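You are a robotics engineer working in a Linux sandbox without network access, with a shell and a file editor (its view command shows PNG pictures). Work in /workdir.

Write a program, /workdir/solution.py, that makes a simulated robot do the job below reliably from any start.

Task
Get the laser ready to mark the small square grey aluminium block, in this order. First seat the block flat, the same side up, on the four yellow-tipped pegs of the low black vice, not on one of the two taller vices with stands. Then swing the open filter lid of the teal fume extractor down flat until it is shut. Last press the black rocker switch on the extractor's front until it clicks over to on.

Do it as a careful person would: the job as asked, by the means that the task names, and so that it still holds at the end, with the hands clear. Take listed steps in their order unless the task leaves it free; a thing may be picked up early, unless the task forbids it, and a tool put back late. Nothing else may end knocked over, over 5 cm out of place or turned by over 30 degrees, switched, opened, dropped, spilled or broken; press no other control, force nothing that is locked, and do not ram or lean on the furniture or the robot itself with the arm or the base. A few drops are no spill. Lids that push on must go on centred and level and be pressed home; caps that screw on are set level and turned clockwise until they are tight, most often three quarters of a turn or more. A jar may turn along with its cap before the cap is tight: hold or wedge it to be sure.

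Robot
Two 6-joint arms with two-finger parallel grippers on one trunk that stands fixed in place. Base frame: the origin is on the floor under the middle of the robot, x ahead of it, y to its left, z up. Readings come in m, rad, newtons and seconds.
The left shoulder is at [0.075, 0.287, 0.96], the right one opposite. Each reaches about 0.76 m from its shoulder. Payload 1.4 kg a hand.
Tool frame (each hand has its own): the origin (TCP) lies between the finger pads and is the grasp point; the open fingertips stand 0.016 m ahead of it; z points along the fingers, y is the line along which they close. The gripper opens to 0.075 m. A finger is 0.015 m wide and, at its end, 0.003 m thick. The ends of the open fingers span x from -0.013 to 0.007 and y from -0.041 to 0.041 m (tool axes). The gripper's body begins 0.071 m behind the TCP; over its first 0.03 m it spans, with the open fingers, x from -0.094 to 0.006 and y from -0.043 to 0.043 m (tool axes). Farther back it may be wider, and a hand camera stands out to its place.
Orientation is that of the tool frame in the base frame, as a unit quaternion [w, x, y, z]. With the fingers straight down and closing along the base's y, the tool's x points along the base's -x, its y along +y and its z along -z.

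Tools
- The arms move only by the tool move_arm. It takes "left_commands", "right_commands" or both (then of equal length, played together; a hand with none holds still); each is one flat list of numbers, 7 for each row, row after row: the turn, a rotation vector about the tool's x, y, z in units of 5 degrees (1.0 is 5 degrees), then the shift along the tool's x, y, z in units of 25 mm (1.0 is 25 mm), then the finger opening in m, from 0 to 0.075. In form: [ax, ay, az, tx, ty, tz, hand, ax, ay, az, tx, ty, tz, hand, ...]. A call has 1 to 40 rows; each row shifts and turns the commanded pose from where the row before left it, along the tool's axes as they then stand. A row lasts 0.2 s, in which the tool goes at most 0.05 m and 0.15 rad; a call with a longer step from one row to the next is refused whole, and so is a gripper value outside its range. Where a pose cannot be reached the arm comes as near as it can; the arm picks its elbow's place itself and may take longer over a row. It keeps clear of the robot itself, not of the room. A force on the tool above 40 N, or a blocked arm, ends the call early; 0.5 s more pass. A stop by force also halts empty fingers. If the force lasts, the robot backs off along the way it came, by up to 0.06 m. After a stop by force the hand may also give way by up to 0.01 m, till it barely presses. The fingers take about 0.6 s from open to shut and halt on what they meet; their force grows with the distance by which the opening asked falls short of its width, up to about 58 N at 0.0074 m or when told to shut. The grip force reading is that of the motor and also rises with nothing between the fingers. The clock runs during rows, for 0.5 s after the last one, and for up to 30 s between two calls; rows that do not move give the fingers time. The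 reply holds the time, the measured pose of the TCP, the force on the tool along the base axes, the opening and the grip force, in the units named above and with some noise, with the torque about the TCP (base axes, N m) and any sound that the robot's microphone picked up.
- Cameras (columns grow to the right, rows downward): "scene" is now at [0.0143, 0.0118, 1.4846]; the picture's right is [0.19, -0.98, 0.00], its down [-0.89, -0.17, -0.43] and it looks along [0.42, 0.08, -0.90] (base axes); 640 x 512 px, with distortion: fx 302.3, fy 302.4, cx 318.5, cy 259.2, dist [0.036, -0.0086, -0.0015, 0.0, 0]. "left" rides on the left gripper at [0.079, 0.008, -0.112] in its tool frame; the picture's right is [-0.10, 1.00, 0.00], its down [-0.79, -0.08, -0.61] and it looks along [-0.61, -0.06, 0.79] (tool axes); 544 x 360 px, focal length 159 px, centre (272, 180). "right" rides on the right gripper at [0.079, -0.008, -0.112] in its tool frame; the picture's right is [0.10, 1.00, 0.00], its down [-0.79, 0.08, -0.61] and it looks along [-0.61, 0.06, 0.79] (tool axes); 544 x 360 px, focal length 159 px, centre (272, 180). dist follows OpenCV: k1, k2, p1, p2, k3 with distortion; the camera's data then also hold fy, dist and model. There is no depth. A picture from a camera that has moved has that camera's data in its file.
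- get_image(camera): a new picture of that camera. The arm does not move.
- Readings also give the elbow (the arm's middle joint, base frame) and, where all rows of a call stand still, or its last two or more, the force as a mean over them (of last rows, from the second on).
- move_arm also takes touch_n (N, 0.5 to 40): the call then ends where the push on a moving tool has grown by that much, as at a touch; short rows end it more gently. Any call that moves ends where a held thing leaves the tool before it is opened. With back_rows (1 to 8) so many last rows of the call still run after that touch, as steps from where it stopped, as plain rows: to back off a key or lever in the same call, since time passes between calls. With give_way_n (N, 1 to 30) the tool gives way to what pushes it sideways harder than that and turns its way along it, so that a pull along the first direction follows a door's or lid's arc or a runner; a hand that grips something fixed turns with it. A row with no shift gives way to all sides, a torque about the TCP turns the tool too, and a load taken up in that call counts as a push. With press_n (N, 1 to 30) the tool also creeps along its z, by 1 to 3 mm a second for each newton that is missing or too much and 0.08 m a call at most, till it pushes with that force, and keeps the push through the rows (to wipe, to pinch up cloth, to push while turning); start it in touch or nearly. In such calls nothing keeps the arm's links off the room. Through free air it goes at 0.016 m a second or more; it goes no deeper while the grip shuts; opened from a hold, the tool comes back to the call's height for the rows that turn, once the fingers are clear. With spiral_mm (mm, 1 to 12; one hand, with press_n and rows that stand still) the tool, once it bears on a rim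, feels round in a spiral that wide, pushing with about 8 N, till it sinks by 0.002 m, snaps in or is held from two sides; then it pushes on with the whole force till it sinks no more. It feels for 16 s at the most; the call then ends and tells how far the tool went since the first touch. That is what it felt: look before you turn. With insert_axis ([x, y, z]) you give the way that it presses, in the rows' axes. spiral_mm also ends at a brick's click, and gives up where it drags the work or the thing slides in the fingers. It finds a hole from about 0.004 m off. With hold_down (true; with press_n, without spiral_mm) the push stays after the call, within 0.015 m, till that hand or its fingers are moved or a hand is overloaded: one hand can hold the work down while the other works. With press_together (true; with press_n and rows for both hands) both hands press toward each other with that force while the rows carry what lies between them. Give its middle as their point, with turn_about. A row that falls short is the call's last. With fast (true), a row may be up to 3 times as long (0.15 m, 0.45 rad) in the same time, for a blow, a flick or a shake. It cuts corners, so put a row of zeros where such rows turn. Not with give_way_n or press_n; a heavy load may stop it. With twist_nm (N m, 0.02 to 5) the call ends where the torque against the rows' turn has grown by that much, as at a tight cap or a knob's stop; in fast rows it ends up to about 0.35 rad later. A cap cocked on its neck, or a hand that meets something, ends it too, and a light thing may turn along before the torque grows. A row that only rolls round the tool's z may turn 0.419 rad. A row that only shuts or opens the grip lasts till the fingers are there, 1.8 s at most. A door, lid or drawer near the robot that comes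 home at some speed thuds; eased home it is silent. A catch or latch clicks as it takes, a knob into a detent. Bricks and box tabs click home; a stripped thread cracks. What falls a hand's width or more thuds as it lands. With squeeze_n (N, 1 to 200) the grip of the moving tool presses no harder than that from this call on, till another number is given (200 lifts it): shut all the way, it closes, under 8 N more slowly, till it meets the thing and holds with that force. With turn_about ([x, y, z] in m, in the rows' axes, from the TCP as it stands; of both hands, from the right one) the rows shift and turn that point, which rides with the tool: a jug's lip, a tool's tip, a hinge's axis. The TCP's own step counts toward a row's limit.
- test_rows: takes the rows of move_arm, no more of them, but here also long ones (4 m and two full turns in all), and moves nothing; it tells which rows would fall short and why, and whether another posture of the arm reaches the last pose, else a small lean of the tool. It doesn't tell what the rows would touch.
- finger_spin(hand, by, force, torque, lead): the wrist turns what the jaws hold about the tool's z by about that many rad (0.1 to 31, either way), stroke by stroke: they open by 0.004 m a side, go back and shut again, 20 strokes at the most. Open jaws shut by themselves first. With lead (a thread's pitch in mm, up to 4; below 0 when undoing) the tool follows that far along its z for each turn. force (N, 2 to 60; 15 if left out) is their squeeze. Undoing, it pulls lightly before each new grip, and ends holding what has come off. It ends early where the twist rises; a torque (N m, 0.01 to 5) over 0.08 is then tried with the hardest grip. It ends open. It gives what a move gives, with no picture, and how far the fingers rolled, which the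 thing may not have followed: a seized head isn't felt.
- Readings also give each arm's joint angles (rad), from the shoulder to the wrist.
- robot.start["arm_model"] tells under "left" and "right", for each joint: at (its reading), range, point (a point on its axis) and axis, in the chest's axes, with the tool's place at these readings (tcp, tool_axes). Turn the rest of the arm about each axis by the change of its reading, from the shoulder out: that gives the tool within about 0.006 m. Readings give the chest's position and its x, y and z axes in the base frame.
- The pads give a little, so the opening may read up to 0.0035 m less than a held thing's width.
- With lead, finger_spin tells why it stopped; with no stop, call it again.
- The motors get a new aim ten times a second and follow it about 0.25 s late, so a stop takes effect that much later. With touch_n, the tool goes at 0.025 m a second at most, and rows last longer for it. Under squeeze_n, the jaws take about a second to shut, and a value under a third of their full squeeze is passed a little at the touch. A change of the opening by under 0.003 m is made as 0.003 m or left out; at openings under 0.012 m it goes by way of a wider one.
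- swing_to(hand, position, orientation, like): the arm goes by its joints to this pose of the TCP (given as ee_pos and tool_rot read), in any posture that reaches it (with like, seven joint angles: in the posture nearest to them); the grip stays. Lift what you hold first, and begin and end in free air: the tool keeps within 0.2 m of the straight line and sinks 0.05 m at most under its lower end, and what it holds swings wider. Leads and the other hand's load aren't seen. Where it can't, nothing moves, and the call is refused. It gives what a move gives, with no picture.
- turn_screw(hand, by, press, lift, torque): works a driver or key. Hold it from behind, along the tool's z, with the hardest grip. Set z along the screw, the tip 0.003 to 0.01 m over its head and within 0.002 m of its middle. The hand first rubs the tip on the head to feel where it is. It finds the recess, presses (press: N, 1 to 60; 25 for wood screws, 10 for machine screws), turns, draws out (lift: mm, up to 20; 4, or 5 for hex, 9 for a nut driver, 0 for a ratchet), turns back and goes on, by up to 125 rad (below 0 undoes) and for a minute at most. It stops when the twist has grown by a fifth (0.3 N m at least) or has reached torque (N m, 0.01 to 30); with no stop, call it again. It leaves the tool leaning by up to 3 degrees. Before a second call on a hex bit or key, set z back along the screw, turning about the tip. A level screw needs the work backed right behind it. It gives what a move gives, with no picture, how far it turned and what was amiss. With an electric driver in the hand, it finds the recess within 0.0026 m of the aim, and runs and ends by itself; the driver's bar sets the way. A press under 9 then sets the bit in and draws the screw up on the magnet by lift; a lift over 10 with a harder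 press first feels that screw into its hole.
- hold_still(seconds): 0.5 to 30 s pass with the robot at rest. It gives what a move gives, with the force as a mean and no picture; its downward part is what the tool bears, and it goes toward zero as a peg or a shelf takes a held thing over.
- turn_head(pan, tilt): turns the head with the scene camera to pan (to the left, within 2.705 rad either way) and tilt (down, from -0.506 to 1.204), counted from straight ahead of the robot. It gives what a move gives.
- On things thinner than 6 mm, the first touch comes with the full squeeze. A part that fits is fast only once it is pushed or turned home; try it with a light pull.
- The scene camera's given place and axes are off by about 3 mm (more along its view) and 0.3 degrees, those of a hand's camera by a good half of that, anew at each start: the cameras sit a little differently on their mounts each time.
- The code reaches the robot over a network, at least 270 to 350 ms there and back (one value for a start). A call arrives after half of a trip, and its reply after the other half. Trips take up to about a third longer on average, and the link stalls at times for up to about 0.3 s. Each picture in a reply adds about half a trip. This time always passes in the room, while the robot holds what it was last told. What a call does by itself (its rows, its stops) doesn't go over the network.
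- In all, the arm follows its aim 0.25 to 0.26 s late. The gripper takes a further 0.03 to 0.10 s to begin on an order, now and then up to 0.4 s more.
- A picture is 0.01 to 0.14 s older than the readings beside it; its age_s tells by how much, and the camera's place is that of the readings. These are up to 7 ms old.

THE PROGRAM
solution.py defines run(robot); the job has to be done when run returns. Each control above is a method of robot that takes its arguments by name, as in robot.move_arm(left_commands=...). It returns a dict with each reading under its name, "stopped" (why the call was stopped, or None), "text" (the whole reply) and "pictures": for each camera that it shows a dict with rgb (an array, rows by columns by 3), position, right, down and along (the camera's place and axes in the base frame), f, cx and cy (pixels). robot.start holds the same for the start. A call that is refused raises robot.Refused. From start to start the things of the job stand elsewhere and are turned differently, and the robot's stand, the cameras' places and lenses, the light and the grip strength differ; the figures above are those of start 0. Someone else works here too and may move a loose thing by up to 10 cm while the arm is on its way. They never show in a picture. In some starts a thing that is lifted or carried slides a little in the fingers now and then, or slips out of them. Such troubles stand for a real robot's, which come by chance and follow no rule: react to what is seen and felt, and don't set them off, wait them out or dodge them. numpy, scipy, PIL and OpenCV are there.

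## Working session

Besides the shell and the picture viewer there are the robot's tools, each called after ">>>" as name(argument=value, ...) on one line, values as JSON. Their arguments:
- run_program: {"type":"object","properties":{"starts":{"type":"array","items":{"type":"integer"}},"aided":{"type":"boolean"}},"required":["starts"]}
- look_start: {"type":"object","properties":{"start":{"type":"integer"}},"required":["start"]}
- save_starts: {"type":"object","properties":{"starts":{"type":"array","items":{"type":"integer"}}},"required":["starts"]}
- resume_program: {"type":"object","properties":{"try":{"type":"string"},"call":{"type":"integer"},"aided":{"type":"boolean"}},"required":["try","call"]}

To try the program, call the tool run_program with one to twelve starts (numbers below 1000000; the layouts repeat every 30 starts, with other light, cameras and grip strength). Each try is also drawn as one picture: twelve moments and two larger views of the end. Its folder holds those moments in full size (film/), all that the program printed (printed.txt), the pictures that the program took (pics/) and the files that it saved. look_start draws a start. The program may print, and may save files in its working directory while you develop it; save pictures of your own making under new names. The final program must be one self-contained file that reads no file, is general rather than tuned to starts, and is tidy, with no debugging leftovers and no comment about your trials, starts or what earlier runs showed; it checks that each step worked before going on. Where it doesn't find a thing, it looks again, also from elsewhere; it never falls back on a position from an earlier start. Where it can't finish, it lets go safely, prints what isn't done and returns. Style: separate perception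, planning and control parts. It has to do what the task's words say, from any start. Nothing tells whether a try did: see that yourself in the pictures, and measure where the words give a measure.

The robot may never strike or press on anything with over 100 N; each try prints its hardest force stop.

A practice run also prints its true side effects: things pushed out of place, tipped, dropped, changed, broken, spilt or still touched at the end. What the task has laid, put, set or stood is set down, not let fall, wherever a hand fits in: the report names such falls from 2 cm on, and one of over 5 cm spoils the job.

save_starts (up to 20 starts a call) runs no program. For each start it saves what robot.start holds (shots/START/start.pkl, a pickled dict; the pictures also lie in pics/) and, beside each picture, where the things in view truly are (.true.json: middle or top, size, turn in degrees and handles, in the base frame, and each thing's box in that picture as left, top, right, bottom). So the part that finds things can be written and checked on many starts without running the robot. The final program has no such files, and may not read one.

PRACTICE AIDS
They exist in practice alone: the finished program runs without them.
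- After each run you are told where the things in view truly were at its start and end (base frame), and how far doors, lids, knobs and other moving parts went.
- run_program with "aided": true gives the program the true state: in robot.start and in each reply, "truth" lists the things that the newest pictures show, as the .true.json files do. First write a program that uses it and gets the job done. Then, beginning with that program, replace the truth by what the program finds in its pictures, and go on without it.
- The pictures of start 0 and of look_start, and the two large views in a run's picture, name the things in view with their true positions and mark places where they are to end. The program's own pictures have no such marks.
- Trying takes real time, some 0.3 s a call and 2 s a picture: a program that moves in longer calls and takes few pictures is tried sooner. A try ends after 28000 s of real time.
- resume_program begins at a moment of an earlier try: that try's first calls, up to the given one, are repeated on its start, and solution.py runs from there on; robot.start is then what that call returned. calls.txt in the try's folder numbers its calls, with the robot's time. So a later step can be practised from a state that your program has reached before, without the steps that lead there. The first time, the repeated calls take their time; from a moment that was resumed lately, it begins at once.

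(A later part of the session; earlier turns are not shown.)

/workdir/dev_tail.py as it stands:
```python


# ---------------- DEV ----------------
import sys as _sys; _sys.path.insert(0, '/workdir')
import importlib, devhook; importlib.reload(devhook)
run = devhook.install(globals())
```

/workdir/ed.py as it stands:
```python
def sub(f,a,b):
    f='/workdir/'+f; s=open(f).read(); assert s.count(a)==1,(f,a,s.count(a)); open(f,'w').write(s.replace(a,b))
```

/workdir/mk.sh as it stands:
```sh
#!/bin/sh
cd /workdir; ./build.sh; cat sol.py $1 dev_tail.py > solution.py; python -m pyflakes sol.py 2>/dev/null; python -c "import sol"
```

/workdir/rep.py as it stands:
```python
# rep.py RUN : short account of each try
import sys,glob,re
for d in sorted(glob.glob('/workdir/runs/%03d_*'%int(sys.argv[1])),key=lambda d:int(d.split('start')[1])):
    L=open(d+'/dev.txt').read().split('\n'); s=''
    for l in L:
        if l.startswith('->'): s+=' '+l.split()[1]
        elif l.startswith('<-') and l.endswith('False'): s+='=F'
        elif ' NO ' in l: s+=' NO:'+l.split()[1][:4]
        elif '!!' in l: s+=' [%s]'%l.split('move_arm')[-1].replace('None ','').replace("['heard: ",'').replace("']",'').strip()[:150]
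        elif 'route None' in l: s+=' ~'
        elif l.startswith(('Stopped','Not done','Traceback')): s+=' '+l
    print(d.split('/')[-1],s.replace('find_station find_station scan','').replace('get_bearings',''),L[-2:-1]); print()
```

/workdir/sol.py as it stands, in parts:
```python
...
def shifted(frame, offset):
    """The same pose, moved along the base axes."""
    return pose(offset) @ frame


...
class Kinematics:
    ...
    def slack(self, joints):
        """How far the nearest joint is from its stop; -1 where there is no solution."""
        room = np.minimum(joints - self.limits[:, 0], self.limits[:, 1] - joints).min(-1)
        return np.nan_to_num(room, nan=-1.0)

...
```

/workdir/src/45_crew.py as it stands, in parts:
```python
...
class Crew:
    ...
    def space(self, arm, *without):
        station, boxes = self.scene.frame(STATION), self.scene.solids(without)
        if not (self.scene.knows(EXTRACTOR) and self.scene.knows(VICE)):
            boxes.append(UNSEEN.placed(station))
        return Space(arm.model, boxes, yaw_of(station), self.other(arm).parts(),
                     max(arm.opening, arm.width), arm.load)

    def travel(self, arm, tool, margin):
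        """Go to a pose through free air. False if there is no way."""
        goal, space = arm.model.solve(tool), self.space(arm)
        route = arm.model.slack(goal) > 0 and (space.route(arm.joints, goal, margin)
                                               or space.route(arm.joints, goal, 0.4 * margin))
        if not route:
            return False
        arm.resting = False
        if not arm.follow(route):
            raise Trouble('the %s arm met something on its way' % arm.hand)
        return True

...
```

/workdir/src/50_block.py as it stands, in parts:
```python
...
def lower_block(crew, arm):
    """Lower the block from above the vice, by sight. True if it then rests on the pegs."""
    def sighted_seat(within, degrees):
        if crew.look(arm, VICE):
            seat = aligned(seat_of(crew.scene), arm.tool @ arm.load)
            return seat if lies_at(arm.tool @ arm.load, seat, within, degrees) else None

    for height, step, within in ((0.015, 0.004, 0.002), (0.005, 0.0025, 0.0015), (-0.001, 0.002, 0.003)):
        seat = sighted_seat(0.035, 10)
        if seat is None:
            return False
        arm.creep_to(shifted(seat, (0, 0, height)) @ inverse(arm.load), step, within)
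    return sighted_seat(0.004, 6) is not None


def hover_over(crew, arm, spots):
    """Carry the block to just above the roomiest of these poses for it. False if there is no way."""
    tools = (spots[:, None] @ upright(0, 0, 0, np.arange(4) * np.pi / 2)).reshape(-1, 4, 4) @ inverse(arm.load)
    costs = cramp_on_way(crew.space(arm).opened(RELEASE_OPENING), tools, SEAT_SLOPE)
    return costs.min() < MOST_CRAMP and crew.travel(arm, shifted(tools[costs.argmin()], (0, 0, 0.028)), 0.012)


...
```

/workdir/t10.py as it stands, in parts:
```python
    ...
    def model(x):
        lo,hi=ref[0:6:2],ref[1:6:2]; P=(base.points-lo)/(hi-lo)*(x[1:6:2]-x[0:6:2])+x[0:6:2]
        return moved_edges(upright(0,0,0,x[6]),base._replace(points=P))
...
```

>>> run_program(starts=[31,39])

```text
start 31: the program ran to its end; ended at 217 s after 145 calls; force stops 0; side effects: none; picture: runs/021_start31/film.png
truly, at the start (base frame, m): aluminium block middle [0.449, 0.334, 0.76], turned -88.0 degrees; flat peg vice pegs top [0.47, 0.224, 0.824], turned -90.0 degrees; extractor filter lid middle [0.62, -0.251, 0.854], turned to 80.0 degrees (shut 0.0, open 88.0); extractor switch middle [0.576, -0.163, 0.804], turned to -12.0 degrees (shut -12.0, open 12.0); flat peg vice screw middle [0.47, 0.177, 0.802], turned to 0.0 degrees (shut 0.0, open 360.0); flat peg vice jaw middle [0.47, 0.204, 0.811], slid to -0.0 (shut -0.018, open 0.002); flat peg vice middle [0.47, 0.222, 0.811], turned -90.0 degrees; mouse menu button middle [0.483, -0.154, 0.775], slid to -0.0 (shut 0.0, open 0.001); mouse click button middle [0.486, -0.177, 0.775], slid to -0.0 (shut 0.0, open 0.001); tray side clamp middle [0.541, 0.309, 0.976], slid to 0.0 (shut 0.0, open 0.064);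 wireless mouse middle [0.503, -0.164, 0.767], turned -83.0 degrees; wooden stick middle [0.489, -0.082, 0.753], turned -90.0 degrees; white backing tile middle [0.542, 0.156, 0.78], turned -90.0 degrees; long hex key middle [0.504, -0.097, 0.752], turned -90.0 degrees; key strap middle [0.544, -0.297, 1.098]; short hex key middle [0.517, -0.102, 0.752], turned -90.0 degrees
truly, at the end (base frame, m): aluminium block middle [0.47, 0.222, 0.848], turned -90.0 degrees; flat peg vice pegs top [0.47, 0.224, 0.824], turned -90.0 degrees; extractor filter lid middle [0.623, -0.217, 0.831], turned to -0.0 degrees (shut 0.0, open 88.0); extractor switch middle [0.577, -0.162, 0.806], turned to 12.0 degrees (shut -12.0, open 12.0); key strap middle [0.544, -0.297, 1.098]; laser key middle [0.522, -0.35, 1.113], turned to -0.0 degrees (shut 0.0, open 90.0); white plastic block middle [0.431, 0.468, 0.757], turned -90.0 degrees; tray side clamp middle [0.541, 0.309, 0.976], slid to 0.0 (shut 0.0, open 0.064); mouse click button middle [0.486, -0.177, 0.775], slid to -0.0 (shut 0.0, open 0.001); mouse wheel middle [0.479, -0.167, 0.772], turned to -0.0 degrees (shut 0.0, open 360.0); lens locker door middle [0.506, 0.517, 0.827], turned to 0.0 degrees (shut 0.0, open 100.0); emergency stop middle [0.519, -0.405, 1.116], slid to 0.0 (shut 0.0, open 0.007); mouse menu button middle [0.483, -0.154, 0.775], slid to -0.0 (shut 0.0, open 0.001); laptop tray middle [0.582, 0.512, 0.985], turned to -0.0 degrees (shut 0.0, open 40.0); wireless mouse middle [0.503, -0.164, 0.767], turned -83.0 degrees; stop screw middle [0.438, 0.272, 0.779], turned -90.0 degrees
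truly, parts that move: extractor filter lid turns from 0 (shut) to 88 (open) degrees: 80 at the start, -0 to 80 on the way, -0 at the end; extractor switch turns from -12 (shut) to 12 (open) degrees: -12 at the start, -12 to 12 on the way, 12 at the end; flat peg vice screw turns from 0 (shut) to 360 (open) degrees: 0 at the start, 0 to 0 on the way, -0 at the end; flat peg vice jaw slides from -18 (shut) to 2 (open) mm: -0 at the start, -0 to -0 on the way, 0 at the end; mouse menu button slides from 0 (shut) to 1 (open) mm: -0 at the start, -0 to -0 on the way, -0 at the end; mouse click button slides from 0 (shut) to 1 (open) mm: -0 at the start, -0 to -0 on the way, -0 at the end; tray side clamp slides from 0 (shut) to 64 (open) mm: 0 at the start, 0 to 0 on the way, 0 at the end; laptop tray turns from 0 (shut) to 40 (open) degrees: -0 at the start, -0 to -0 on the way, -0 at the end
The block is seated, the lid is shut and the extractor is on.

start 39: the program ran to its end; ended at 242 s after 152 calls; force stops 0; side effects: none; picture: runs/021_start39/film.png
truly, at the start (base frame, m): aluminium block middle [0.519, 0.314, 0.76], turned 78.0 degrees; flat peg vice pegs top [0.47, 0.174, 0.824], turned -90.0 degrees; extractor filter lid middle [0.62, -0.301, 0.854], turned to 80.0 degrees (shut 0.0, open 88.0); extractor switch middle [0.576, -0.213, 0.804], turned to -12.0 degrees (shut -12.0, open 12.0); white plastic block middle [0.431, 0.418, 0.757], turned -90.0 degrees; lens locker door middle [0.506, 0.467, 0.827], turned to 0.0 degrees (shut 0.0, open 100.0); key strap middle [0.544, -0.347, 1.098]; laser key middle [0.522, -0.4, 1.113], turned to -0.0 degrees (shut 0.0, open 90.0); tray side clamp middle [0.541, 0.259, 0.976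], slid to 0.0 (shut 0.0, open 0.064); laptop tray middle [0.582, 0.462, 0.985], turned to -0.0 degrees (shut 0.0, open 40.0); mouse click button middle [0.486, -0.227, 0.775], slid to -0.0 (shut 0.0, open 0.001); mouse menu button middle [0.483, -0.204, 0.775], slid to -0.0 (shut 0.0, open 0.001); emergency stop middle [0.519, -0.455, 1.116], slid to 0.0 (shut 0.0, open 0.007); wireless mouse middle [0.503, -0.214, 0.767], turned -83.0 degrees; flat peg vice middle [0.47, 0.172, 0.811], turned -90.0 degrees; aluminium lens locker middle [0.573, 0.454, 0.831], turned -90.0 degrees
truly, at the end (base frame, m): aluminium block middle [0.47, 0.172, 0.848], turned 91.0 degrees; flat peg vice pegs top [0.47, 0.174, 0.824], turned -90.0 degrees; extractor filter lid middle [0.624, -0.267, 0.831], turned to -0.0 degrees (shut 0.0, open 88.0); extractor switch middle [0.577, -0.212, 0.806], turned to 12.0 degrees (shut -12.0, open 12.0); key strap middle [0.544, -0.347, 1.098]; laser key middle [0.522, -0.4, 1.113], turned to -0.0 degrees (shut 0.0, open 90.0); tray side clamp middle [0.541, 0.259, 0.976], slid to 0.0 (shut 0.0, open 0.064); lens locker door middle [0.506, 0.467, 0.827], turned to 0.0 degrees (shut 0.0, open 100.0); white plastic block middle [0.431, 0.418, 0.757], turned -90.0 degrees; laptop tray middle [0.582, 0.462, 0.985], turned to -0.0 degrees (shut 0.0, open 40.0); mouse click button middle [0.486, -0.227, 0.775], slid to -0.0 (shut 0.0, open 0.001); mouse wheel middle [0.479, -0.217, 0.772], turned to -0.0 degrees (shut 0.0, open 360.0); emergency stop middle [0.519, -0.455, 1.116], slid to 0.0 (shut 0.0, open 0.007); mouse menu button middle [0.483, -0.204, 0.775], slid to -0.0 (shut 0.0, open 0.001); wireless mouse middle [0.503, -0.214, 0.767],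 turned -83.0 degrees; stop screw middle [0.438, 0.222, 0.779], turned -90.0 degrees
truly, parts that move: extractor filter lid turns from 0 (shut) to 88 (open) degrees: 80 at the start, -0 to 80 on the way, -0 at the end; extractor switch turns from -12 (shut) to 12 (open) degrees: -12 at the start, -12 to 12 on the way, 12 at the end; lens locker door turns from 0 (shut) to 100 (open) degrees: 0 at the start, 0 to 0 on the way, 0 at the end; laser key turns from 0 (shut) to 90 (open) degrees: -0 at the start, -0 to -0 on the way, -0 at the end; tray side clamp slides from 0 (shut) to 64 (open) mm: 0 at the start, 0 to 0 on the way, 0 at the end; laptop tray turns from 0 (shut) to 40 (open) degrees: -0 at the start, -0 to -0 on the way, -0 at the end; mouse click button slides from 0 (shut) to 1 (open) mm: -0 at the start, -0 to -0 on the way, -0 at the end; mouse menu button slides from 0 (shut) to 1 (open) mm: -0 at the start, -0 to -0 on the way, -0 at the end
The block is seated, the lid is shut and the extractor is on.
```

```bash
cd /workdir && cp solution.py good_021.py && sed -i "s/L\[-2\])/L[-2:-1])/" rep.py && ./mk.sh
```

```text
(no output)
```

>>> run_program(starts=[10,13,16,17,18,19], aided=true)

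```text
start 10: the program ran to its end; ended at 222 s after 149 calls; force stops 0; side effects: none; picture: runs/022_start10/film.png
truly, at the start (base frame, m): aluminium block middle [0.366, 0.314, 0.76], turned 180.0 degrees; flat peg vice pegs top [0.37, 0.174, 0.824], turned -90.0 degrees; extractor filter lid middle [0.52, -0.301, 0.854], turned to 80.0 degrees (shut 0.0, open 88.0); extractor switch middle [0.476, -0.213, 0.804], turned to -12.0 degrees (shut -12.0, open 12.0); key strap middle [0.444, -0.346, 1.098]; flat peg vice screw middle [0.37, 0.127, 0.802], turned to 0.0 degrees (shut 0.0, open 360.0); laser key middle [0.422, -0.4, 1.113], turned to -0.0 degrees (shut 0.0, open 90.0); flat peg vice jaw middle [0.37, 0.154, 0.811], slid to -0.0 (shut -0.018, open 0.002); mouse click button middle [0.386, -0.227, 0.775], slid to -0.0 (shut 0.0, open 0.001); stop screw middle [0.312, -0.063, 0.779], turned -90.0 degrees; mouse menu button middle [0.383, -0.204, 0.775], slid to -0.0 (shut 0.0, open 0.001); flat peg vice middle [0.37, 0.172, 0.811], turned -90.0 degrees; wireless mouse middle [0.403, -0.214, 0.767], turned -83.0 degrees; emergency stop middle [0.419, -0.455, 1.116], slid to 0.0 (shut 0.0, open 0.007); white backing tile middle [0.442, 0.106, 0.78], turned -90.0 degrees; tray side clamp middle [0.441, 0.259, 0.976], slid to 0.0 (shut 0.0, open 0.064)
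truly, at the end (base frame, m): aluminium block middle [0.369, 0.162, 0.848], turned 179.0 degrees; flat peg vice pegs top [0.369, 0.163, 0.824], turned -91.0 degrees; extractor filter lid middle [0.523, -0.267, 0.831], turned to -0.0 degrees (shut 0.0, open 88.0); extractor switch middle [0.476, -0.213, 0.806], turned to 12.0 degrees (shut -12.0, open 12.0); tray side clamp middle [0.441, 0.259, 0.976], slid to 0.0 (shut 0.0, open 0.064); key strap middle [0.444, -0.346, 1.098]; laser key middle [0.422, -0.4, 1.113], turned to -0.0 degrees (shut 0.0, open 90.0); laptop tray middle [0.482, 0.462, 0.985], turned to -0.0 degrees (shut 0.0, open 40.0); lens cap middle [0.422, 0.079, 1.09], turned -90.0 degrees; emergency stop middle [0.419, -0.455, 1.116], slid to 0.0 (shut 0.0, open 0.007); mouse click button middle [0.386, -0.227, 0.775], slid to -0.0 (shut 0.0, open 0.001); mouse wheel middle [0.379, -0.217, 0.772], turned to -0.0 degrees (shut 0.0, open 360.0); mouse menu button middle [0.383, -0.204, 0.775], slid to -0.0 (shut 0.0, open 0.001); wireless mouse middle [0.403, -0.214, 0.767], turned -83.0 degrees; spare key middle [0.481, -0.362, 1.174], turned -91.0 degrees; laser source button middle [0.435, -0.514, 1.117], slid to -0.0 (shut 0.0, open 0.003)
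truly, parts that move: extractor filter lid turns from 0 (shut) to 88 (open) degrees: 80 at the start, -0 to 80 on the way, -0 at the end; extractor switch turns from -12 (shut) to 12 (open) degrees: -12 at the start, -12 to 12 on the way, 12 at the end; flat peg vice screw turns from 0 (shut) to 360 (open) degrees: 0 at the start, 0 to 0 on the way, -0 at the end; laser key turns from 0 (shut) to 90 (open) degrees: -0 at the start, -0 to -0 on the way, -0 at the end; flat peg vice jaw slides from -18 (shut) to 2 (open) mm: -0 at the start, -0 to -0 on the way, 0 at the end; mouse click button slides from 0 (shut) to 1 (open) mm: -0 at the start, -0 to -0 on the way, -0 at the end; mouse menu button slides from 0 (shut) to 1 (open) mm: -0 at the start, -0 to -0 on the way, -0 at the end; emergency stop slides from 0 (shut) to 7 (open) mm: 0 at the start, 0 to 0 on the way, 0 at the end
END cpu 34.0 rss 154

The block is seated, the lid is shut and the extractor is on.

start 13: the program ran to its end; ended at 210 s after 138 calls; force stops 0; side effects: none; picture: runs/022_start13/film.png
truly, at the start (base frame, m): aluminium block middle [0.432, 0.347, 0.76], turned 96.0 degrees; flat peg vice pegs top [0.47, 0.174, 0.824], turned -90.0 degrees; extractor filter lid middle [0.62, -0.301, 0.854], turned to 80.0 degrees (shut 0.0, open 88.0); extractor switch middle [0.576, -0.213, 0.804], turned to -12.0 degrees (shut -12.0, open 12.0); lens cap middle [0.522, 0.079, 1.09], turned -90.0 degrees; key strap middle [0.544, -0.347, 1.098]; laser key middle [0.522, -0.4, 1.113], turned to -0.0 degrees (shut 0.0, open 90.0); flat peg vice screw middle [0.47, 0.127, 0.802], turned to 0.0 degrees (shut 0.0, open 360.0); flat peg vice jaw middle [0.47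, 0.154, 0.811], slid to -0.0 (shut -0.018, open 0.002); mouse click button middle [0.486, -0.227, 0.775], slid to -0.0 (shut 0.0, open 0.001); mouse menu button middle [0.483, -0.204, 0.775], slid to -0.0 (shut 0.0, open 0.001); flat peg vice middle [0.47, 0.172, 0.811], turned -90.0 degrees; emergency stop middle [0.519, -0.455, 1.116], slid to 0.0 (shut 0.0, open 0.007); wireless mouse middle [0.503, -0.214, 0.767], turned -83.0 degrees; tray side clamp middle [0.541, 0.259, 0.976], slid to 0.0 (shut 0.0, open 0.064); spare key middle [0.581, -0.362, 1.174], turned -91.0 degrees
truly, at the end (base frame, m): aluminium block middle [0.47, 0.173, 0.848], turned 90.0 degrees; flat peg vice pegs top [0.47, 0.174, 0.824], turned -90.0 degrees; extractor filter lid middle [0.623, -0.267, 0.831], turned to -0.0 degrees (shut 0.0, open 88.0); extractor switch middle [0.576, -0.213, 0.806], turned to 12.0 degrees (shut -12.0, open 12.0); key strap middle [0.544, -0.347, 1.098]; laser key middle [0.522, -0.4, 1.113], turned to -0.0 degrees (shut 0.0, open 90.0); tray side clamp middle [0.541, 0.259, 0.976], slid to 0.0 (shut 0.0, open 0.064); lens locker door middle [0.506, 0.467, 0.827], turned to 0.0 degrees (shut 0.0, open 100.0); white plastic block middle [0.431, 0.418, 0.757], turned -90.0 degrees; emergency stop middle [0.519, -0.455, 1.116], slid to 0.0 (shut 0.0, open 0.007); mouse click button middle [0.486, -0.227, 0.775], slid to -0.0 (shut 0.0, open 0.001); laptop tray middle [0.582, 0.462, 0.985], turned to -0.0 degrees (shut 0.0, open 40.0); mouse wheel middle [0.479, -0.217, 0.772], turned to -0.0 degrees (shut 0.0, open 360.0); mouse menu button middle [0.483, -0.204, 0.775], slid to -0.0 (shut 0.0, open 0.001); wireless mouse middle [0.503, -0.214, 0.767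], turned -83.0 degrees; stop screw middle [0.438, 0.222, 0.779], turned -90.0 degrees
truly, parts that move: extractor filter lid turns from 0 (shut) to 88 (open) degrees: 80 at the start, -0 to 80 on the way, -0 at the end; extractor switch turns from -12 (shut) to 12 (open) degrees: -12 at the start, -12 to 12 on the way, 12 at the end; laser key turns from 0 (shut) to 90 (open) degrees: -0 at the start, -0 to -0 on the way, -0 at the end; flat peg vice screw turns from 0 (shut) to 360 (open) degrees: 0 at the start, 0 to 0 on the way, -0 at the end; flat peg vice jaw slides from -18 (shut) to 2 (open) mm: -0 at the start, -0 to -0 on the way, 0 at the end; mouse click button slides from 0 (shut) to 1 (open) mm: -0 at the start, -0 to -0 on the way, -0 at the end; mouse menu button slides from 0 (shut) to 1 (open) mm: -0 at the start, -0 to -0 on the way, -0 at the end; emergency stop slides from 0 (shut) to 7 (open) mm: 0 at the start, 0 to 0 on the way, 0 at the end
END cpu 25.3 rss 158

The block is seated, the lid is shut and the extractor is on.

start 16: the program ran to its end; ended at 221 s after 148 calls; force stops 0; side effects: none; picture: runs/022_start16/film.png
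truly, at the start (base frame, m): aluminium block middle [0.393, 0.414, 0.76], turned 178.0 degrees; flat peg vice pegs top [0.42, 0.274, 0.824], turned -90.0 degrees; extractor filter lid middle [0.57, -0.201, 0.854], turned to 80.0 degrees (shut 0.0, open 88.0); extractor switch middle [0.526, -0.113, 0.804], turned to -12.0 degrees (shut -12.0, open 12.0); mouse click button middle [0.436, -0.127, 0.775], slid to -0.0 (shut 0.0, open 0.001); mouse menu button middle [0.433, -0.104, 0.775], slid to -0.0 (shut 0.0, open 0.001); key strap middle [0.494, -0.247, 1.098]; tray side clamp middle [0.491, 0.359, 0.976], slid to 0.0 (shut 0.0, open 0.064); white plastic block middle [0.381, 0.518, 0.757], turned -90.0 degrees; laser key middle [0.472, -0.3, 1.113], turned to -0.0 degrees (shut 0.0, open 90.0); wireless mouse middle [0.453, -0.114, 0.767], turned -83.0 degrees; lens locker door middle [0.456, 0.567, 0.827], turned to 0.0 degrees (shut 0.0, open 100.0); wooden stick middle [0.439, -0.032, 0.753], turned -90.0 degrees; long hex key middle [0.454, -0.047, 0.752], turned -90.0 degrees; laptop tray middle [0.532, 0.562, 0.985], turned to -0.0 degrees (shut 0.0, open 40.0); short hex key middle [0.467, -0.052, 0.752], turned -90.0 degrees
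truly, at the end (base frame, m): aluminium block middle [0.421, 0.273, 0.848], turned -179.0 degrees; flat peg vice pegs top [0.42, 0.274, 0.824], turned -90.0 degrees; extractor filter lid middle [0.573, -0.167, 0.831], turned to -0.0 degrees (shut 0.0, open 88.0); extractor switch middle [0.526, -0.113, 0.806], turned to 12.0 degrees (shut -12.0, open 12.0); key strap middle [0.494, -0.247, 1.098]; laser key middle [0.472, -0.3, 1.113], turned to -0.0 degrees (shut 0.0, open 90.0); tray side clamp middle [0.491, 0.359, 0.976], slid to 0.0 (shut 0.0, open 0.064); emergency stop middle [0.469, -0.355, 1.116], slid to 0.0 (shut 0.0, open 0.007); mouse click button middle [0.436, -0.127, 0.775], slid to -0.0 (shut 0.0, open 0.001); mouse wheel middle [0.429, -0.117, 0.772], turned to -0.0 degrees (shut 0.0, open 360.0); mouse menu button middle [0.433, -0.104, 0.775], slid to -0.0 (shut 0.0, open 0.001); stop screw middle [0.388, 0.322, 0.779], turned -90.0 degrees; wireless mouse middle [0.453, -0.114, 0.767], turned -83.0 degrees; flat peg vice middle [0.42, 0.272, 0.811], turned -90.0 degrees; spare key middle [0.531, -0.262, 1.174], turned -91.0 degrees; white plastic block middle [0.381, 0.518, 0.757], turned -90.0 degrees
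truly, parts that move: extractor filter lid turns from 0 (shut) to 88 (open) degrees: 80 at the start, -0 to 80 on the way, -0 at the end; extractor switch turns from -12 (shut) to 12 (open) degrees: -12 at the start, -12 to 12 on the way, 12 at the end; mouse click button slides from 0 (shut) to 1 (open) mm: -0 at the start, -0 to -0 on the way, -0 at the end; mouse menu button slides from 0 (shut) to 1 (open) mm: -0 at the start, -0 to -0 on the way, -0 at the end; tray side clamp slides from 0 (shut) to 64 (open) mm: 0 at the start, 0 to 0 on the way, 0 at the end; laser key turns from 0 (shut) to 90 (open) degrees: -0 at the start, -0 to -0 on the way, -0 at the end; lens locker door turns from 0 (shut) to 100 (open) degrees: 0 at the start, 0 to 0 on the way, 0 at the end; laptop tray turns from 0 (shut) to 40 (open) degrees: -0 at the start, -0 to -0 on the way, -0 at the end
END cpu 25.9 rss 149

The block is seated, the lid is shut and the extractor is on.

start 17: the program ran to its end; ended at 242 s after 155 calls; force stops 0; side effects: none; picture: runs/022_start17/film.png
truly, at the start (base frame, m): aluminium block middle [0.345, 0.386, 0.76], turned 166.0 degrees; flat peg vice pegs top [0.42, 0.224, 0.824], turned -90.0 degrees; extractor filter lid middle [0.57, -0.251, 0.854], turned to 80.0 degrees (shut 0.0, open 88.0); extractor switch middle [0.526, -0.163, 0.804], turned to -12.0 degrees (shut -12.0, open 12.0); mouse menu button middle [0.433, -0.154, 0.775], slid to -0.0 (shut 0.0, open 0.001); mouse click button middle [0.436, -0.177, 0.775], slid to -0.0 (shut 0.0, open 0.001); flat peg vice screw middle [0.42, 0.177, 0.802], turned to 0.0 degrees (shut 0.0, open 360.0); flat peg vice jaw middle [0.42, 0.204, 0.811],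 slid to -0.0 (shut -0.018, open 0.002); wireless mouse middle [0.453, -0.164, 0.767], turned -83.0 degrees; key strap middle [0.494, -0.297, 1.098]; wooden stick middle [0.439, -0.082, 0.753], turned -90.0 degrees; long hex key middle [0.454, -0.097, 0.752], turned -90.0 degrees; flat peg vice middle [0.42, 0.222, 0.811], turned -90.0 degrees; short hex key middle [0.467, -0.102, 0.752], turned -90.0 degrees; laser key middle [0.472, -0.35, 1.113], turned to -0.0 degrees (shut 0.0, open 90.0); tray side clamp middle [0.491, 0.309, 0.976], slid to 0.0 (shut 0.0, open 0.064)
truly, at the end (base frame, m): aluminium block middle [0.422, 0.223, 0.848], turned 180.0 degrees; flat peg vice pegs top [0.42, 0.224, 0.824], turned -90.0 degrees; extractor filter lid middle [0.573, -0.217, 0.831], turned to -0.0 degrees (shut 0.0, open 88.0); extractor switch middle [0.526, -0.163, 0.806], turned to 12.0 degrees (shut -12.0, open 12.0); key strap middle [0.494, -0.297, 1.098]; laser key middle [0.472, -0.35, 1.113], turned to -0.0 degrees (shut 0.0, open 90.0); tray side clamp middle [0.491, 0.309, 0.976], slid to 0.0 (shut 0.0, open 0.064); emergency stop middle [0.469, -0.405, 1.116], slid to 0.0 (shut 0.0, open 0.007); laptop tray middle [0.532, 0.512, 0.985], turned to -0.0 degrees (shut 0.0, open 40.0); lens locker door middle [0.456, 0.517, 0.827], turned to 0.0 degrees (shut 0.0, open 100.0); mouse click button middle [0.436, -0.177, 0.775], slid to -0.0 (shut 0.0, open 0.001); mouse wheel middle [0.429, -0.167, 0.772], turned to -0.0 degrees (shut 0.0, open 360.0); white plastic block middle [0.381, 0.468, 0.757], turned -90.0 degrees; mouse menu button middle [0.433, -0.154, 0.775], slid to -0.0 (shut 0.0, open 0.001); wireless mouse middle [0.453, -0.164, 0.767], turned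 -83.0 degrees; spare key middle [0.531, -0.312, 1.174], turned -91.0 degrees
truly, parts that move: extractor filter lid turns from 0 (shut) to 88 (open) degrees: 80 at the start, -0 to 80 on the way, -0 at the end; extractor switch turns from -12 (shut) to 12 (open) degrees: -12 at the start, -12 to 12 on the way, 12 at the end; mouse menu button slides from 0 (shut) to 1 (open) mm: -0 at the start, -0 to -0 on the way, -0 at the end; mouse click button slides from 0 (shut) to 1 (open) mm: -0 at the start, -0 to -0 on the way, -0 at the end; flat peg vice screw turns from 0 (shut) to 360 (open) degrees: 0 at the start, 0 to 0 on the way, -0 at the end; flat peg vice jaw slides from -18 (shut) to 2 (open) mm: -0 at the start, -0 to -0 on the way, 0 at the end; laser key turns from 0 (shut) to 90 (open) degrees: -0 at the start, -0 to -0 on the way, -0 at the end; tray side clamp slides from 0 (shut) to 64 (open) mm: 0 at the start, 0 to 0 on the way, 0 at the end
END cpu 29.8 rss 163

The block is seated, the lid is shut and the extractor is on.

start 18: the program ran to its end; ended at 214 s after 145 calls; force stops 0; side effects: none; picture: runs/022_start18/film.png
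truly, at the start (base frame, m): aluminium block middle [0.301, 0.332, 0.76], turned -75.0 degrees; flat peg vice pegs top [0.37, 0.174, 0.824], turned -90.0 degrees; extractor filter lid middle [0.52, -0.301, 0.854], turned to 80.0 degrees (shut 0.0, open 88.0); extractor switch middle [0.476, -0.213, 0.804], turned to -12.0 degrees (shut -12.0, open 12.0); lens locker door middle [0.406, 0.467, 0.827], turned to 0.0 degrees (shut 0.0, open 100.0); laptop tray middle [0.482, 0.462, 0.985], turned to -0.0 degrees (shut 0.0, open 40.0); key strap middle [0.444, -0.346, 1.098]; tray side clamp middle [0.441, 0.259, 0.976], slid to 0.0 (shut 0.0, open 0.064); mouse click button middle [0.386, -0.227, 0.775], slid to -0.0 (shut 0.0, open 0.001); mouse menu button middle [0.383, -0.204, 0.775], slid to -0.0 (shut 0.0, open 0.001); white plastic block middle [0.331, 0.418, 0.757], turned -90.0 degrees; laser key middle [0.422, -0.4, 1.113], turned to -0.0 degrees (shut 0.0, open 90.0); wireless mouse middle [0.403, -0.214, 0.767], turned -83.0 degrees; aluminium lens locker middle [0.473, 0.454, 0.831], turned -90.0 degrees; long hex key middle [0.404, -0.147, 0.752], turned -90.0 degrees; wooden stick middle [0.389, -0.132, 0.753], turned -90.0 degrees
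truly, at the end (base frame, m): aluminium block middle [0.37, 0.172, 0.848], turned -89.0 degrees; flat peg vice pegs top [0.37, 0.174, 0.824], turned -90.0 degrees; extractor filter lid middle [0.523, -0.267, 0.831], turned to -0.0 degrees (shut 0.0, open 88.0); extractor switch middle [0.476, -0.213, 0.806], turned to 12.0 degrees (shut -12.0, open 12.0); key strap middle [0.444, -0.346, 1.098]; laser key middle [0.422, -0.4, 1.113], turned to -0.0 degrees (shut 0.0, open 90.0); tray side clamp middle [0.441, 0.259, 0.976], slid to 0.0 (shut 0.0, open 0.064); laptop tray middle [0.482, 0.462, 0.985], turned to -0.0 degrees (shut 0.0, open 40.0); lens locker door middle [0.406, 0.467, 0.827], turned to 0.0 degrees (shut 0.0, open 100.0); emergency stop middle [0.419, -0.455, 1.116], slid to 0.0 (shut 0.0, open 0.007); mouse click button middle [0.386, -0.227, 0.775], slid to -0.0 (shut 0.0, open 0.001); white plastic block middle [0.331, 0.418, 0.757], turned -90.0 degrees; mouse wheel middle [0.379, -0.217, 0.772], turned to -0.0 degrees (shut 0.0, open 360.0); mouse menu button middle [0.383, -0.204, 0.775], slid to -0.0 (shut 0.0, open 0.001); wireless mouse middle [0.403, -0.214, 0.767], turned -83.0 degrees; spare key middle [0.481, -0.362, 1.174], turned -91.0 degrees
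truly, parts that move: extractor filter lid turns from 0 (shut) to 88 (open) degrees: 80 at the start, -0 to 80 on the way, -0 at the end; extractor switch turns from -12 (shut) to 12 (open) degrees: -12 at the start, -12 to 12 on the way, 12 at the end; lens locker door turns from 0 (shut) to 100 (open) degrees: 0 at the start, 0 to 0 on the way, 0 at the end; laptop tray turns from 0 (shut) to 40 (open) degrees: -0 at the start, -0 to -0 on the way, -0 at the end; tray side clamp slides from 0 (shut) to 64 (open) mm: 0 at the start, 0 to 0 on the way, 0 at the end; mouse click button slides from 0 (shut) to 1 (open) mm: -0 at the start, -0 to -0 on the way, -0 at the end; mouse menu button slides from 0 (shut) to 1 (open) mm: -0 at the start, -0 to -0 on the way, -0 at the end; laser key turns from 0 (shut) to 90 (open) degrees: -0 at the start, -0 to -0 on the way, -0 at the end
END cpu 30.6 rss 160

The block is seated, the lid is shut and the extractor is on.

start 19: the program ran to its end; ended at 247 s after 171 calls; force stops 0; side effects: none; picture: runs/022_start19/film.png
truly, at the start (base frame, m): aluminium block middle [0.458, 0.349, 0.76], turned -164.0 degrees; flat peg vice pegs top [0.42, 0.224, 0.824], turned -90.0 degrees; extractor filter lid middle [0.57, -0.251, 0.854], turned to 80.0 degrees (shut 0.0, open 88.0); extractor switch middle [0.526, -0.163, 0.804], turned to -12.0 degrees (shut -12.0, open 12.0); mouse menu button middle [0.433, -0.154, 0.775], slid to -0.0 (shut 0.0, open 0.001); tray side clamp middle [0.491, 0.309, 0.976], slid to 0.0 (shut 0.0, open 0.064); mouse click button middle [0.436, -0.177, 0.775], slid to -0.0 (shut 0.0, open 0.001); lens locker door middle [0.456, 0.517, 0.827], turned to 0.0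 degrees (shut 0.0, open 100.0); white plastic block middle [0.381, 0.468, 0.757], turned -90.0 degrees; laptop tray middle [0.532, 0.512, 0.985], turned to -0.0 degrees (shut 0.0, open 40.0); key strap middle [0.494, -0.297, 1.098]; wireless mouse middle [0.453, -0.164, 0.767], turned -83.0 degrees; wooden stick middle [0.439, -0.082, 0.753], turned -90.0 degrees; long hex key middle [0.454, -0.097, 0.752], turned -90.0 degrees; short hex key middle [0.467, -0.102, 0.752], turned -90.0 degrees; laser key middle [0.472, -0.35, 1.113], turned to -0.0 degrees (shut 0.0, open 90.0)
truly, at the end (base frame, m): aluminium block middle [0.421, 0.224, 0.848], turned -178.0 degrees; flat peg vice pegs top [0.42, 0.224, 0.824], turned -90.0 degrees; extractor filter lid middle [0.573, -0.217, 0.831], turned to -0.0 degrees (shut 0.0, open 88.0); extractor switch middle [0.527, -0.162, 0.806], turned to 12.0 degrees (shut -12.0, open 12.0); tray side clamp middle [0.491, 0.309, 0.976], slid to 0.0 (shut 0.0, open 0.064); key strap middle [0.494, -0.297, 1.098]; laser key middle [0.472, -0.35, 1.113], turned to -0.0 degrees (shut 0.0, open 90.0); laptop tray middle [0.532, 0.512, 0.985], turned to -0.0 degrees (shut 0.0, open 40.0); emergency stop middle [0.469, -0.405, 1.116], slid to 0.0 (shut 0.0, open 0.007); mouse click button middle [0.436, -0.177, 0.775], slid to -0.0 (shut 0.0, open 0.001); lens locker door middle [0.456, 0.517, 0.827], turned to 0.0 degrees (shut 0.0, open 100.0); mouse wheel middle [0.429, -0.167, 0.772], turned to -0.0 degrees (shut 0.0, open 360.0); mouse menu button middle [0.433, -0.154, 0.775], slid to -0.0 (shut 0.0, open 0.001); white plastic block middle [0.381, 0.468, 0.757], turned -90.0 degrees; stop screw middle [0.388, 0.272, 0.779], turned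 -90.0 degrees; wireless mouse middle [0.453, -0.164, 0.767], turned -83.0 degrees
truly, parts that move: extractor filter lid turns from 0 (shut) to 88 (open) degrees: 80 at the start, -0 to 80 on the way, -0 at the end; extractor switch turns from -12 (shut) to 12 (open) degrees: -12 at the start, -12 to 12 on the way, 12 at the end; mouse menu button slides from 0 (shut) to 1 (open) mm: -0 at the start, -0 to -0 on the way, -0 at the end; tray side clamp slides from 0 (shut) to 64 (open) mm: 0 at the start, 0 to 0 on the way, 0 at the end; mouse click button slides from 0 (shut) to 1 (open) mm: -0 at the start, -0 to -0 on the way, -0 at the end; lens locker door turns from 0 (shut) to 100 (open) degrees: 0 at the start, 0 to 0 on the way, 0 at the end; laptop tray turns from 0 (shut) to 40 (open) degrees: -0 at the start, -0 to -0 on the way, -0 at the end; laser key turns from 0 (shut) to 90 (open) degrees: -0 at the start, -0 to -0 on the way, -0 at the end
END cpu 31.3 rss 154

The block is seated, the lid is shut and the extractor is on.
```

```bash
cd /workdir && python rep.py 22; sed -n 1,75p runs/022_start10/dev.txt | cut -c1-190
```

```text
022_start10   seat_block find_block scan pick_up close_in NO:alum=F=F find_block pick_up close_in put_down lower_block NO:low find_block shut_lid swing_lid swing_lid [click] switch_on ~ press_rocker [click] check_block let_go ['END cpu 34.0 rss 154']

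022_start13   seat_block find_block scan pick_up close_in put_down lower_block find_block shut_lid swing_lid swing_lid [click] switch_on ~ press_rocker [click] check_block let_go ['END cpu 25.3 rss 158']

022_start16   seat_block find_block scan pick_up close_in put_down lower_block find_block shut_lid swing_lid swing_lid [click] switch_on ~ press_rocker [click] check_block let_go ['END cpu 25.9 rss 149']

022_start17   seat_block find_block scan pick_up close_in NO:alum=F=F find_block pick_up close_in put_down lower_block find_block shut_lid swing_lid swing_lid [click] switch_on press_rocker [click] check_block let_go ['END cpu 29.8 rss 163']

022_start18   seat_block find_block scan pick_up close_in NO:alum=F=F find_block pick_up close_in put_down lower_block find_block shut_lid swing_lid ~ swing_lid [click] switch_on press_rocker [click] check_block let_go ['END cpu 30.6 rss 160']

022_start19   seat_block find_block scan pick_up close_in [stopped in row 1 (left hand): the held thing left the tool; the commanded pose is now the measured one ['stopped in row 1 (left hand): the held thing ] find_block scan ~ pick_up close_in put_down lower_block find_block shut_lid swing_lid swing_lid [click] switch_on press_rocker [click] check_block let_go ['END cpu 31.3 rss 154']

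-> find_station cpu 0.5
       ok  laser station q 1.44 sup 0.86 len 185 at [451.4 105.6 750. ] yaw 0.0 tilt 0.0 | off [ 9.4 -0.4] yaw 0.0 next [0.69 0.57]
     route 3 room [ 6.7 66.3]
   3 l rows 32 tool [ 339.2  298.4 1062.3] lag [-0.7 -1.7  2.1] [ 0.2 -0.2 -0. ] F [1.3, -0.5, 2.4] w 75.0/0N
     route 1 room [12.9 62.3]
   4 r rows 6 tool [ 286.3 -259.5 1059.8] lag [ 0.1  0.3 -0.1] [-0.1  0.2  0.4] F [2.2, -0.6, 2.8] w 75.0/0N
-> find_station cpu 3.5
       ok  laser station q 1.47 sup 0.88 len 314 at [449.4 105.7 750. ] yaw 0.0 tilt 0.0 | off [ 7.4 -0.3] yaw 0.0 next [0.87 0.52]
-> scan cpu 5.0
   8 PIC scene oriented True sup [0.87] len [319.] corr [0.1 0.1 3.5] [ 0.1 -0.   0. ]
       ok  fume extractor q 1.44 sup 0.94 len 26 at [ 488.8 -213.5  750. ] yaw -4.5 tilt 0.0 | off [ 2.4 -0.1] next [1.43 0.45]
       ok  low vice q 1.58 sup 0.95 len 27 at [376.9 172.5 838. ] yaw -0.7 tilt 0.0 | off [-0.5 -1.2] yaw -0.7 next [1.24 1.23]
-> seat_block cpu 6.2
-> find_block cpu 6.2
-> scan cpu 6.2
  10 PIC scene oriented True sup [0.88 0.94] len [314.  26.] corr [0.  0.1 3.4] [ 0.1 -0.   0. ]
       ok  aluminium block q 1.42 sup 0.80 len 20 at [371.2 313.3 760. ] yaw 93.7 tilt 0.0 | off [-2.2 -0.4] yaw 3.7 next [1.35 1.34]
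     grip cost 2.0 pitch 41 op 66 slope 26
     grip cost 8.8 pitch 67 op 55 slope 19
     route 1 room [66.2 54.2]
  11 l rows 8 tool [323.3 314.1 926.2] lag [1.3 0.7 1.5] [-0.   0.2 -0.2] F [2.1, -0.9, 1.8] w 75.0/0N
  12 PIC hand oriented True sup [0.82 0.7 ] len [299.  30.] corr [ 7.8 -1.6 -6.2] [ 2.4  0.5 -3.7]
       ok  aluminium block q 1.69 sup 0.90 len 35 at [372.3 313.7 760. ] yaw 90.9 tilt 0.0 | off [-1.1 -0. ] yaw 0.9 
<- find_block left
-> pick_up cpu 9.0
     grip cost 2.2 pitch 41 op 66 slope 23
     route 3 room [42.1 15.8]
  13 l rows 11 tool [349.9 313.3 813.7] lag [ 2.1 -0.3  2.3] [ 0.1 -0.1  0.4] F [0.8, -0.1, 2.9] w 66.0/0N
-> close_in cpu 10.3
  14 PIC hand oriented True sup [0.77 0.6 ] len [147.   9.] corr [ 1.8 -0.4 -0.3] [-0.3 -0.   0. ]
       NO  aluminium block q 0.05 sup 0.03 len 49 at [372.3 314.  760. ] yaw 91.1 tilt 0.0 | off [-64.1   1.3] yaw -0.9 
       ok  aluminium block q 1.86 sup 0.94 len 33 at [437.4 312.4 760. ] yaw 2.3 tilt 0.0 | off [ 1.  -0.3] yaw 0.3 next [1.86 0.08]
<- close_in False
  15 l crept 1 calls to [348.2 313.7 812. ] miss [ 0.6 -0.8 -0.3] [0.1 0.1 0.4] F [1.4, -0.7, 1.1]
<- pick_up False
-> find_block cpu 11.3
     grip cost 7.8 pitch 53 op 60 slope 61
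     grip cost 5754.5 pitch 62 op 55 slope 25
     route 1 room [15.6 29.1]
  16 l rows 4 tool [368.4 313.3 851.4] lag [ 0.4  0.6 -1. ] [-0.1  0.7  0.3] F [2.8, -0.8, -0.3] w 66.0/0N
  17 PIC hand oriented True sup [0.72 0.79] len [139.  14.] corr [-0.4 -0.1 -1.1] [0.3 0.  0. ]
       ok  aluminium block q 1.79 sup 0.95 len 40 at [437.  312.4 760.1] yaw 1.9 tilt 0.0 | off [ 0.6 -0.3] yaw -0.1 
<- find_block left
-> pick_up cpu 13.2
     grip cost 7.7 pitch 53 op 60 slope 61
     route 2 room [26.7 13.8]
  18 l rows 6 tool [382.9 306.4 794.8] lag [3.2 0.6 3.9] [-0.1 -0.6  0.2] F [-0.1, 0.9, 3.3] w 60.0/0N
-> close_in cpu 14.5
  19 PIC hand oriented True sup [0.52 0.  ] len [100.   0.] corr [0.8 2.1 1.7] [-0.2  0.4  0.1]
       ok  aluminium block q 1.83 sup 0.97 len 39 at [436.5 312.1 760.1] yaw 1.9 tilt 0.0 | off [ 0.1 -0.6] yaw -0.1 
  25 l crept 6 calls to [399.  307.5 780.1] miss [-0.5  0.4  0.1] [-0.1  0.2  0.3] F [-2.4, -0.6, 1.6]
  26 PIC hand oriented False sup [0.47 0.  ] len [80.  0.] corr [0. 0. 0.] [0. 0. 0.]
       ok  aluminium block q 1.67 sup 0.88 len 42 at [436.3 312.7 760.1] yaw 1.7 tilt 0.0 | off [-0.   0.1] yaw -0.3 
  32 l crept 6 calls to [418.  309.9 769.4] miss [-0.3  0.5 -0.1] [ 0.2 -0.  -0.3] F [-1.7, -0.2, 1.8]
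  33 PIC hand oriented False sup [0.32 0.  ] len [80.  0.] corr [0. 0. 0.] [0. 0. 0.]
       ok  aluminium block q 1.79 sup 0.95 len 47 at [436.9 312.9 760. ] yaw 1.7 tilt 0.0 | off [0.5 0.2] yaw -0.3 
<- close_in True
  34 l rows 3 tool [418.1 310.2 769.2] lag [-2.1  0.3  0.1] [ 0.   0.4 -0.1] F [-1.0, -1.1, 1.9] w 39.5/53N
  42 l crept 8 calls to [379.6 306.  791.4] miss [ 0.8 -0.1  0.8] [ 0.1 -0.1  0.1] F [2.3, 0.3, -4.3]
<- pick_up True
-> put_down cpu 15.1
     route 3 room [17.6 28. ]
  43 l rows 13 tool [354.4 176.4 879.7] lag [-3.6  3.7 -5.8] [-0.4  1.2  1. ] F [1.8, -1.4, -2.1] w 39.0/53N
-> lower_block cpu 16.2
  44 PIC hand oriented True sup [0.72 0.76] len [170.  29.] corr [-1.8  3.2 -1.6] [ 0.5 -0.4  0.5]
       NO  low vice q 0.49 sup 0.26 len 81 at [375.4 169.3 838. ] yaw -1.0 tilt 0.0 | off [-1.   6.6] yaw -0.0 
       ok  low vice q 1.21 sup 0.73 len 81 at [375.3 161.5 837.9] yaw -1.1 tilt 0.0 | off [-1.1 -1.2] yaw -0.1 next [1.21 0.79]
       held q 1.00 sup 0.95 len 39 slid [10.2 -0.2  4.9] [ 0. -1.  0.] sd [ 0.8  1.4 15.9] at [368.9 179.6 857.4] tilt 1.7 | off [-0.5 -0.1  0.4]
  50 l crept 6 calls to [358.8 162.  883.4] miss [ 0.7 -1.1  0.7] [ 0.1  0.  -0.1] F [-1.8, 3.4, -1.5]
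  51 PIC hand oriented True sup [0.69 0.76] len [169.  27.] corr [0.4 0.  0.2] [-0.  -0.2  0. ]
       ok  low vice q 1.51 sup 0.80 len 84 at [375.8 161.7 837.9] yaw -1.2 tilt 0.0 | off [-0.6 -1. ] yaw -0.2 
       held q 1.00 sup 0.79 len 39 slid [0.  0.1 0.3] [-0.1  0.4  0.3] sd [ 0.8  1.4 17.9] at [376.6 160.4 863.6] tilt 0.4 | off [ 0.2 -0.3 -0.4]
  57 l crept 6 calls to [359.  162.2 873.5] miss [-0.1  0.5 -0.9] [-0.1  0.   0.1] F [-1.7, 1.3, 0.6]
  58 PIC hand oriented True sup [0.74 0.79] len [152.  30.] corr [ 0.4 -0.5  0.6] [-0.1 -0.1 -0. ]
       ok  low vice q 1.31 sup 0.69 len 72 at [375.9 161.6 837.8] yaw -1.2 tilt 0.0 | off [-0.5 -1.1] yaw -0.2 
```

```bash
cd /workdir && grep -n "close_in True" -m1 -A32 runs/022_start19/dev.txt | cut -c1-190; python - <<'E'
from ed import sub
sub('src/45_crew.py','''        route = arm.model.slack(goal) > 0 and (space.route(arm.joints, goal, margin)
                                               or space.route(arm.joints, goal, 0.4 * margin))
        if not route:
            return False
''','''        routes = (space.route(arm.joints, goal, share * margin) for share in (1, 0.65, 0.35))
        route = arm.model.slack(goal) > 0 and next(filter(None, routes), None)
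        if not route:
            return False
''')
sub('src/50_block.py','shifted(tools[costs.argmin()], (0, 0, 0.028)), 0.012)','shifted(tools[costs.argmin()], (0, 0, 0.04)), 0.028)')
sub('src/50_block.py','sighted_seat(0.035, 10)','sighted_seat(0.06, 12)')
E
./mk.sh
```

```text
38:<- close_in True
39-  29 l rows 3 tool [449.5 348.7 769.6] lag [-1.2 -0.8  1.4] [ 0.1  0.1 -0.1] F [-1.8, -0.8, 0.1] w 39.4/58N
40-   !! 37 move_arm stopped in row 1 (left hand): the held thing left the tool; the commanded pose is now the measured one ['stopped in row 1 (left hand): the held thing left the tool; the 
41--> find_block cpu 9.1
42--> scan cpu 9.1
43-     route None room [11.3 66.5]
44-     route 3 room [11.3 66.5]
45-  40 PIC scene oriented True sup [0.87 0.92] len [318.  28.] corr [ 0.   0.2 -4.7] [-0.1  0.1 -0. ]
46-       ok  aluminium block q 1.35 sup 0.78 len 19 at [427.4 345.  760. ] yaw 22.7 tilt 0.0 | off [-1.6 -2. ] yaw -0.3 next [1.27 0.89]
47-     grip cost 5.3 pitch 45 op 60 slope 33
48-     grip cost inf pitch 10 op 56 slope 23
49-     route 1 room [66.5 42.6]
50-  42 PIC hand oriented True sup [0.74 0.74] len [208.  28.] corr [-0.9  1.9 -0.3] [ 0.1  0.2 -0. ]
51-       ok  aluminium block q 1.69 sup 0.90 len 51 at [427.6 344.  760. ] yaw 23.7 tilt 0.0 | off [-1.4 -3. ] yaw 0.7 
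52-<- find_block left
53--> pick_up cpu 13.5
54-     grip cost 5.9 pitch 45 op 59 slope 31
55-     route 1 room [50.  12.2]
56--> close_in cpu 14.4
57-  44 PIC hand oriented True sup [0.78 0.44] len [118.  14.] corr [ 0.3 -1.2  0.8] [ 0.1 -0.7  0.2]
58-       ok  aluminium block q 1.37 sup 0.73 len 56 at [427.6 344.4 760.1] yaw 22.8 tilt 0.0 | off [-1.4 -2.6] yaw -0.2 
59-  51 l crept 7 calls to [410.3 342.9 789. ] miss [0.1 0.2 0. ] [ 0.1  0.1 -0.1] F [-2.4, -0.1, 2.5]
60-  52 PIC hand oriented True sup [0.74 0.  ] len [95.  0.] corr [-0.  -0.5 -0.1] [-0.1  0.4 -0.1]
61-       ok  aluminium block q 1.63 sup 0.86 len 58 at [426.9 345.  760.1] yaw 22.4 tilt 0.0 | off [-2.1 -2. ] yaw -0.6 
62-  58 l crept 6 calls to [420.5 346.7 770.2] miss [-0.3 -0.8  0.1] [-0.  0.  0.] F [-3.0, -1.0, 2.0]
63-  59 PIC hand oriented True sup [0.61 0.  ] len [80.  0.] corr [0.  0.3 0.2] [ 0.   0.1 -0. ]
64-       ok  aluminium block q 1.61 sup 0.85 len 55 at [426.9 345.  760. ] yaw 21.8 tilt 0.0 | off [-2.1 -2. ] yaw -1.2 
65-<- close_in True
66-  60 l rows 3 tool [421.9 346.4 771.3] lag [-1.4 -1.5  0.9] [ 0.4  0.1 -0.1] F [-3.0, -1.3, 2.5] w 39.8/57N
67-  68 l crept 8 calls to [398.9 338.8 808.6] miss [ 1.1  0.4 -0.6] [ 0.1  0.  -0.2] F [3.1, 0.5, -3.5]
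68-<- pick_up True
69--> put_down cpu 15.1
70-     route 3 room [13.1 17.2]
```

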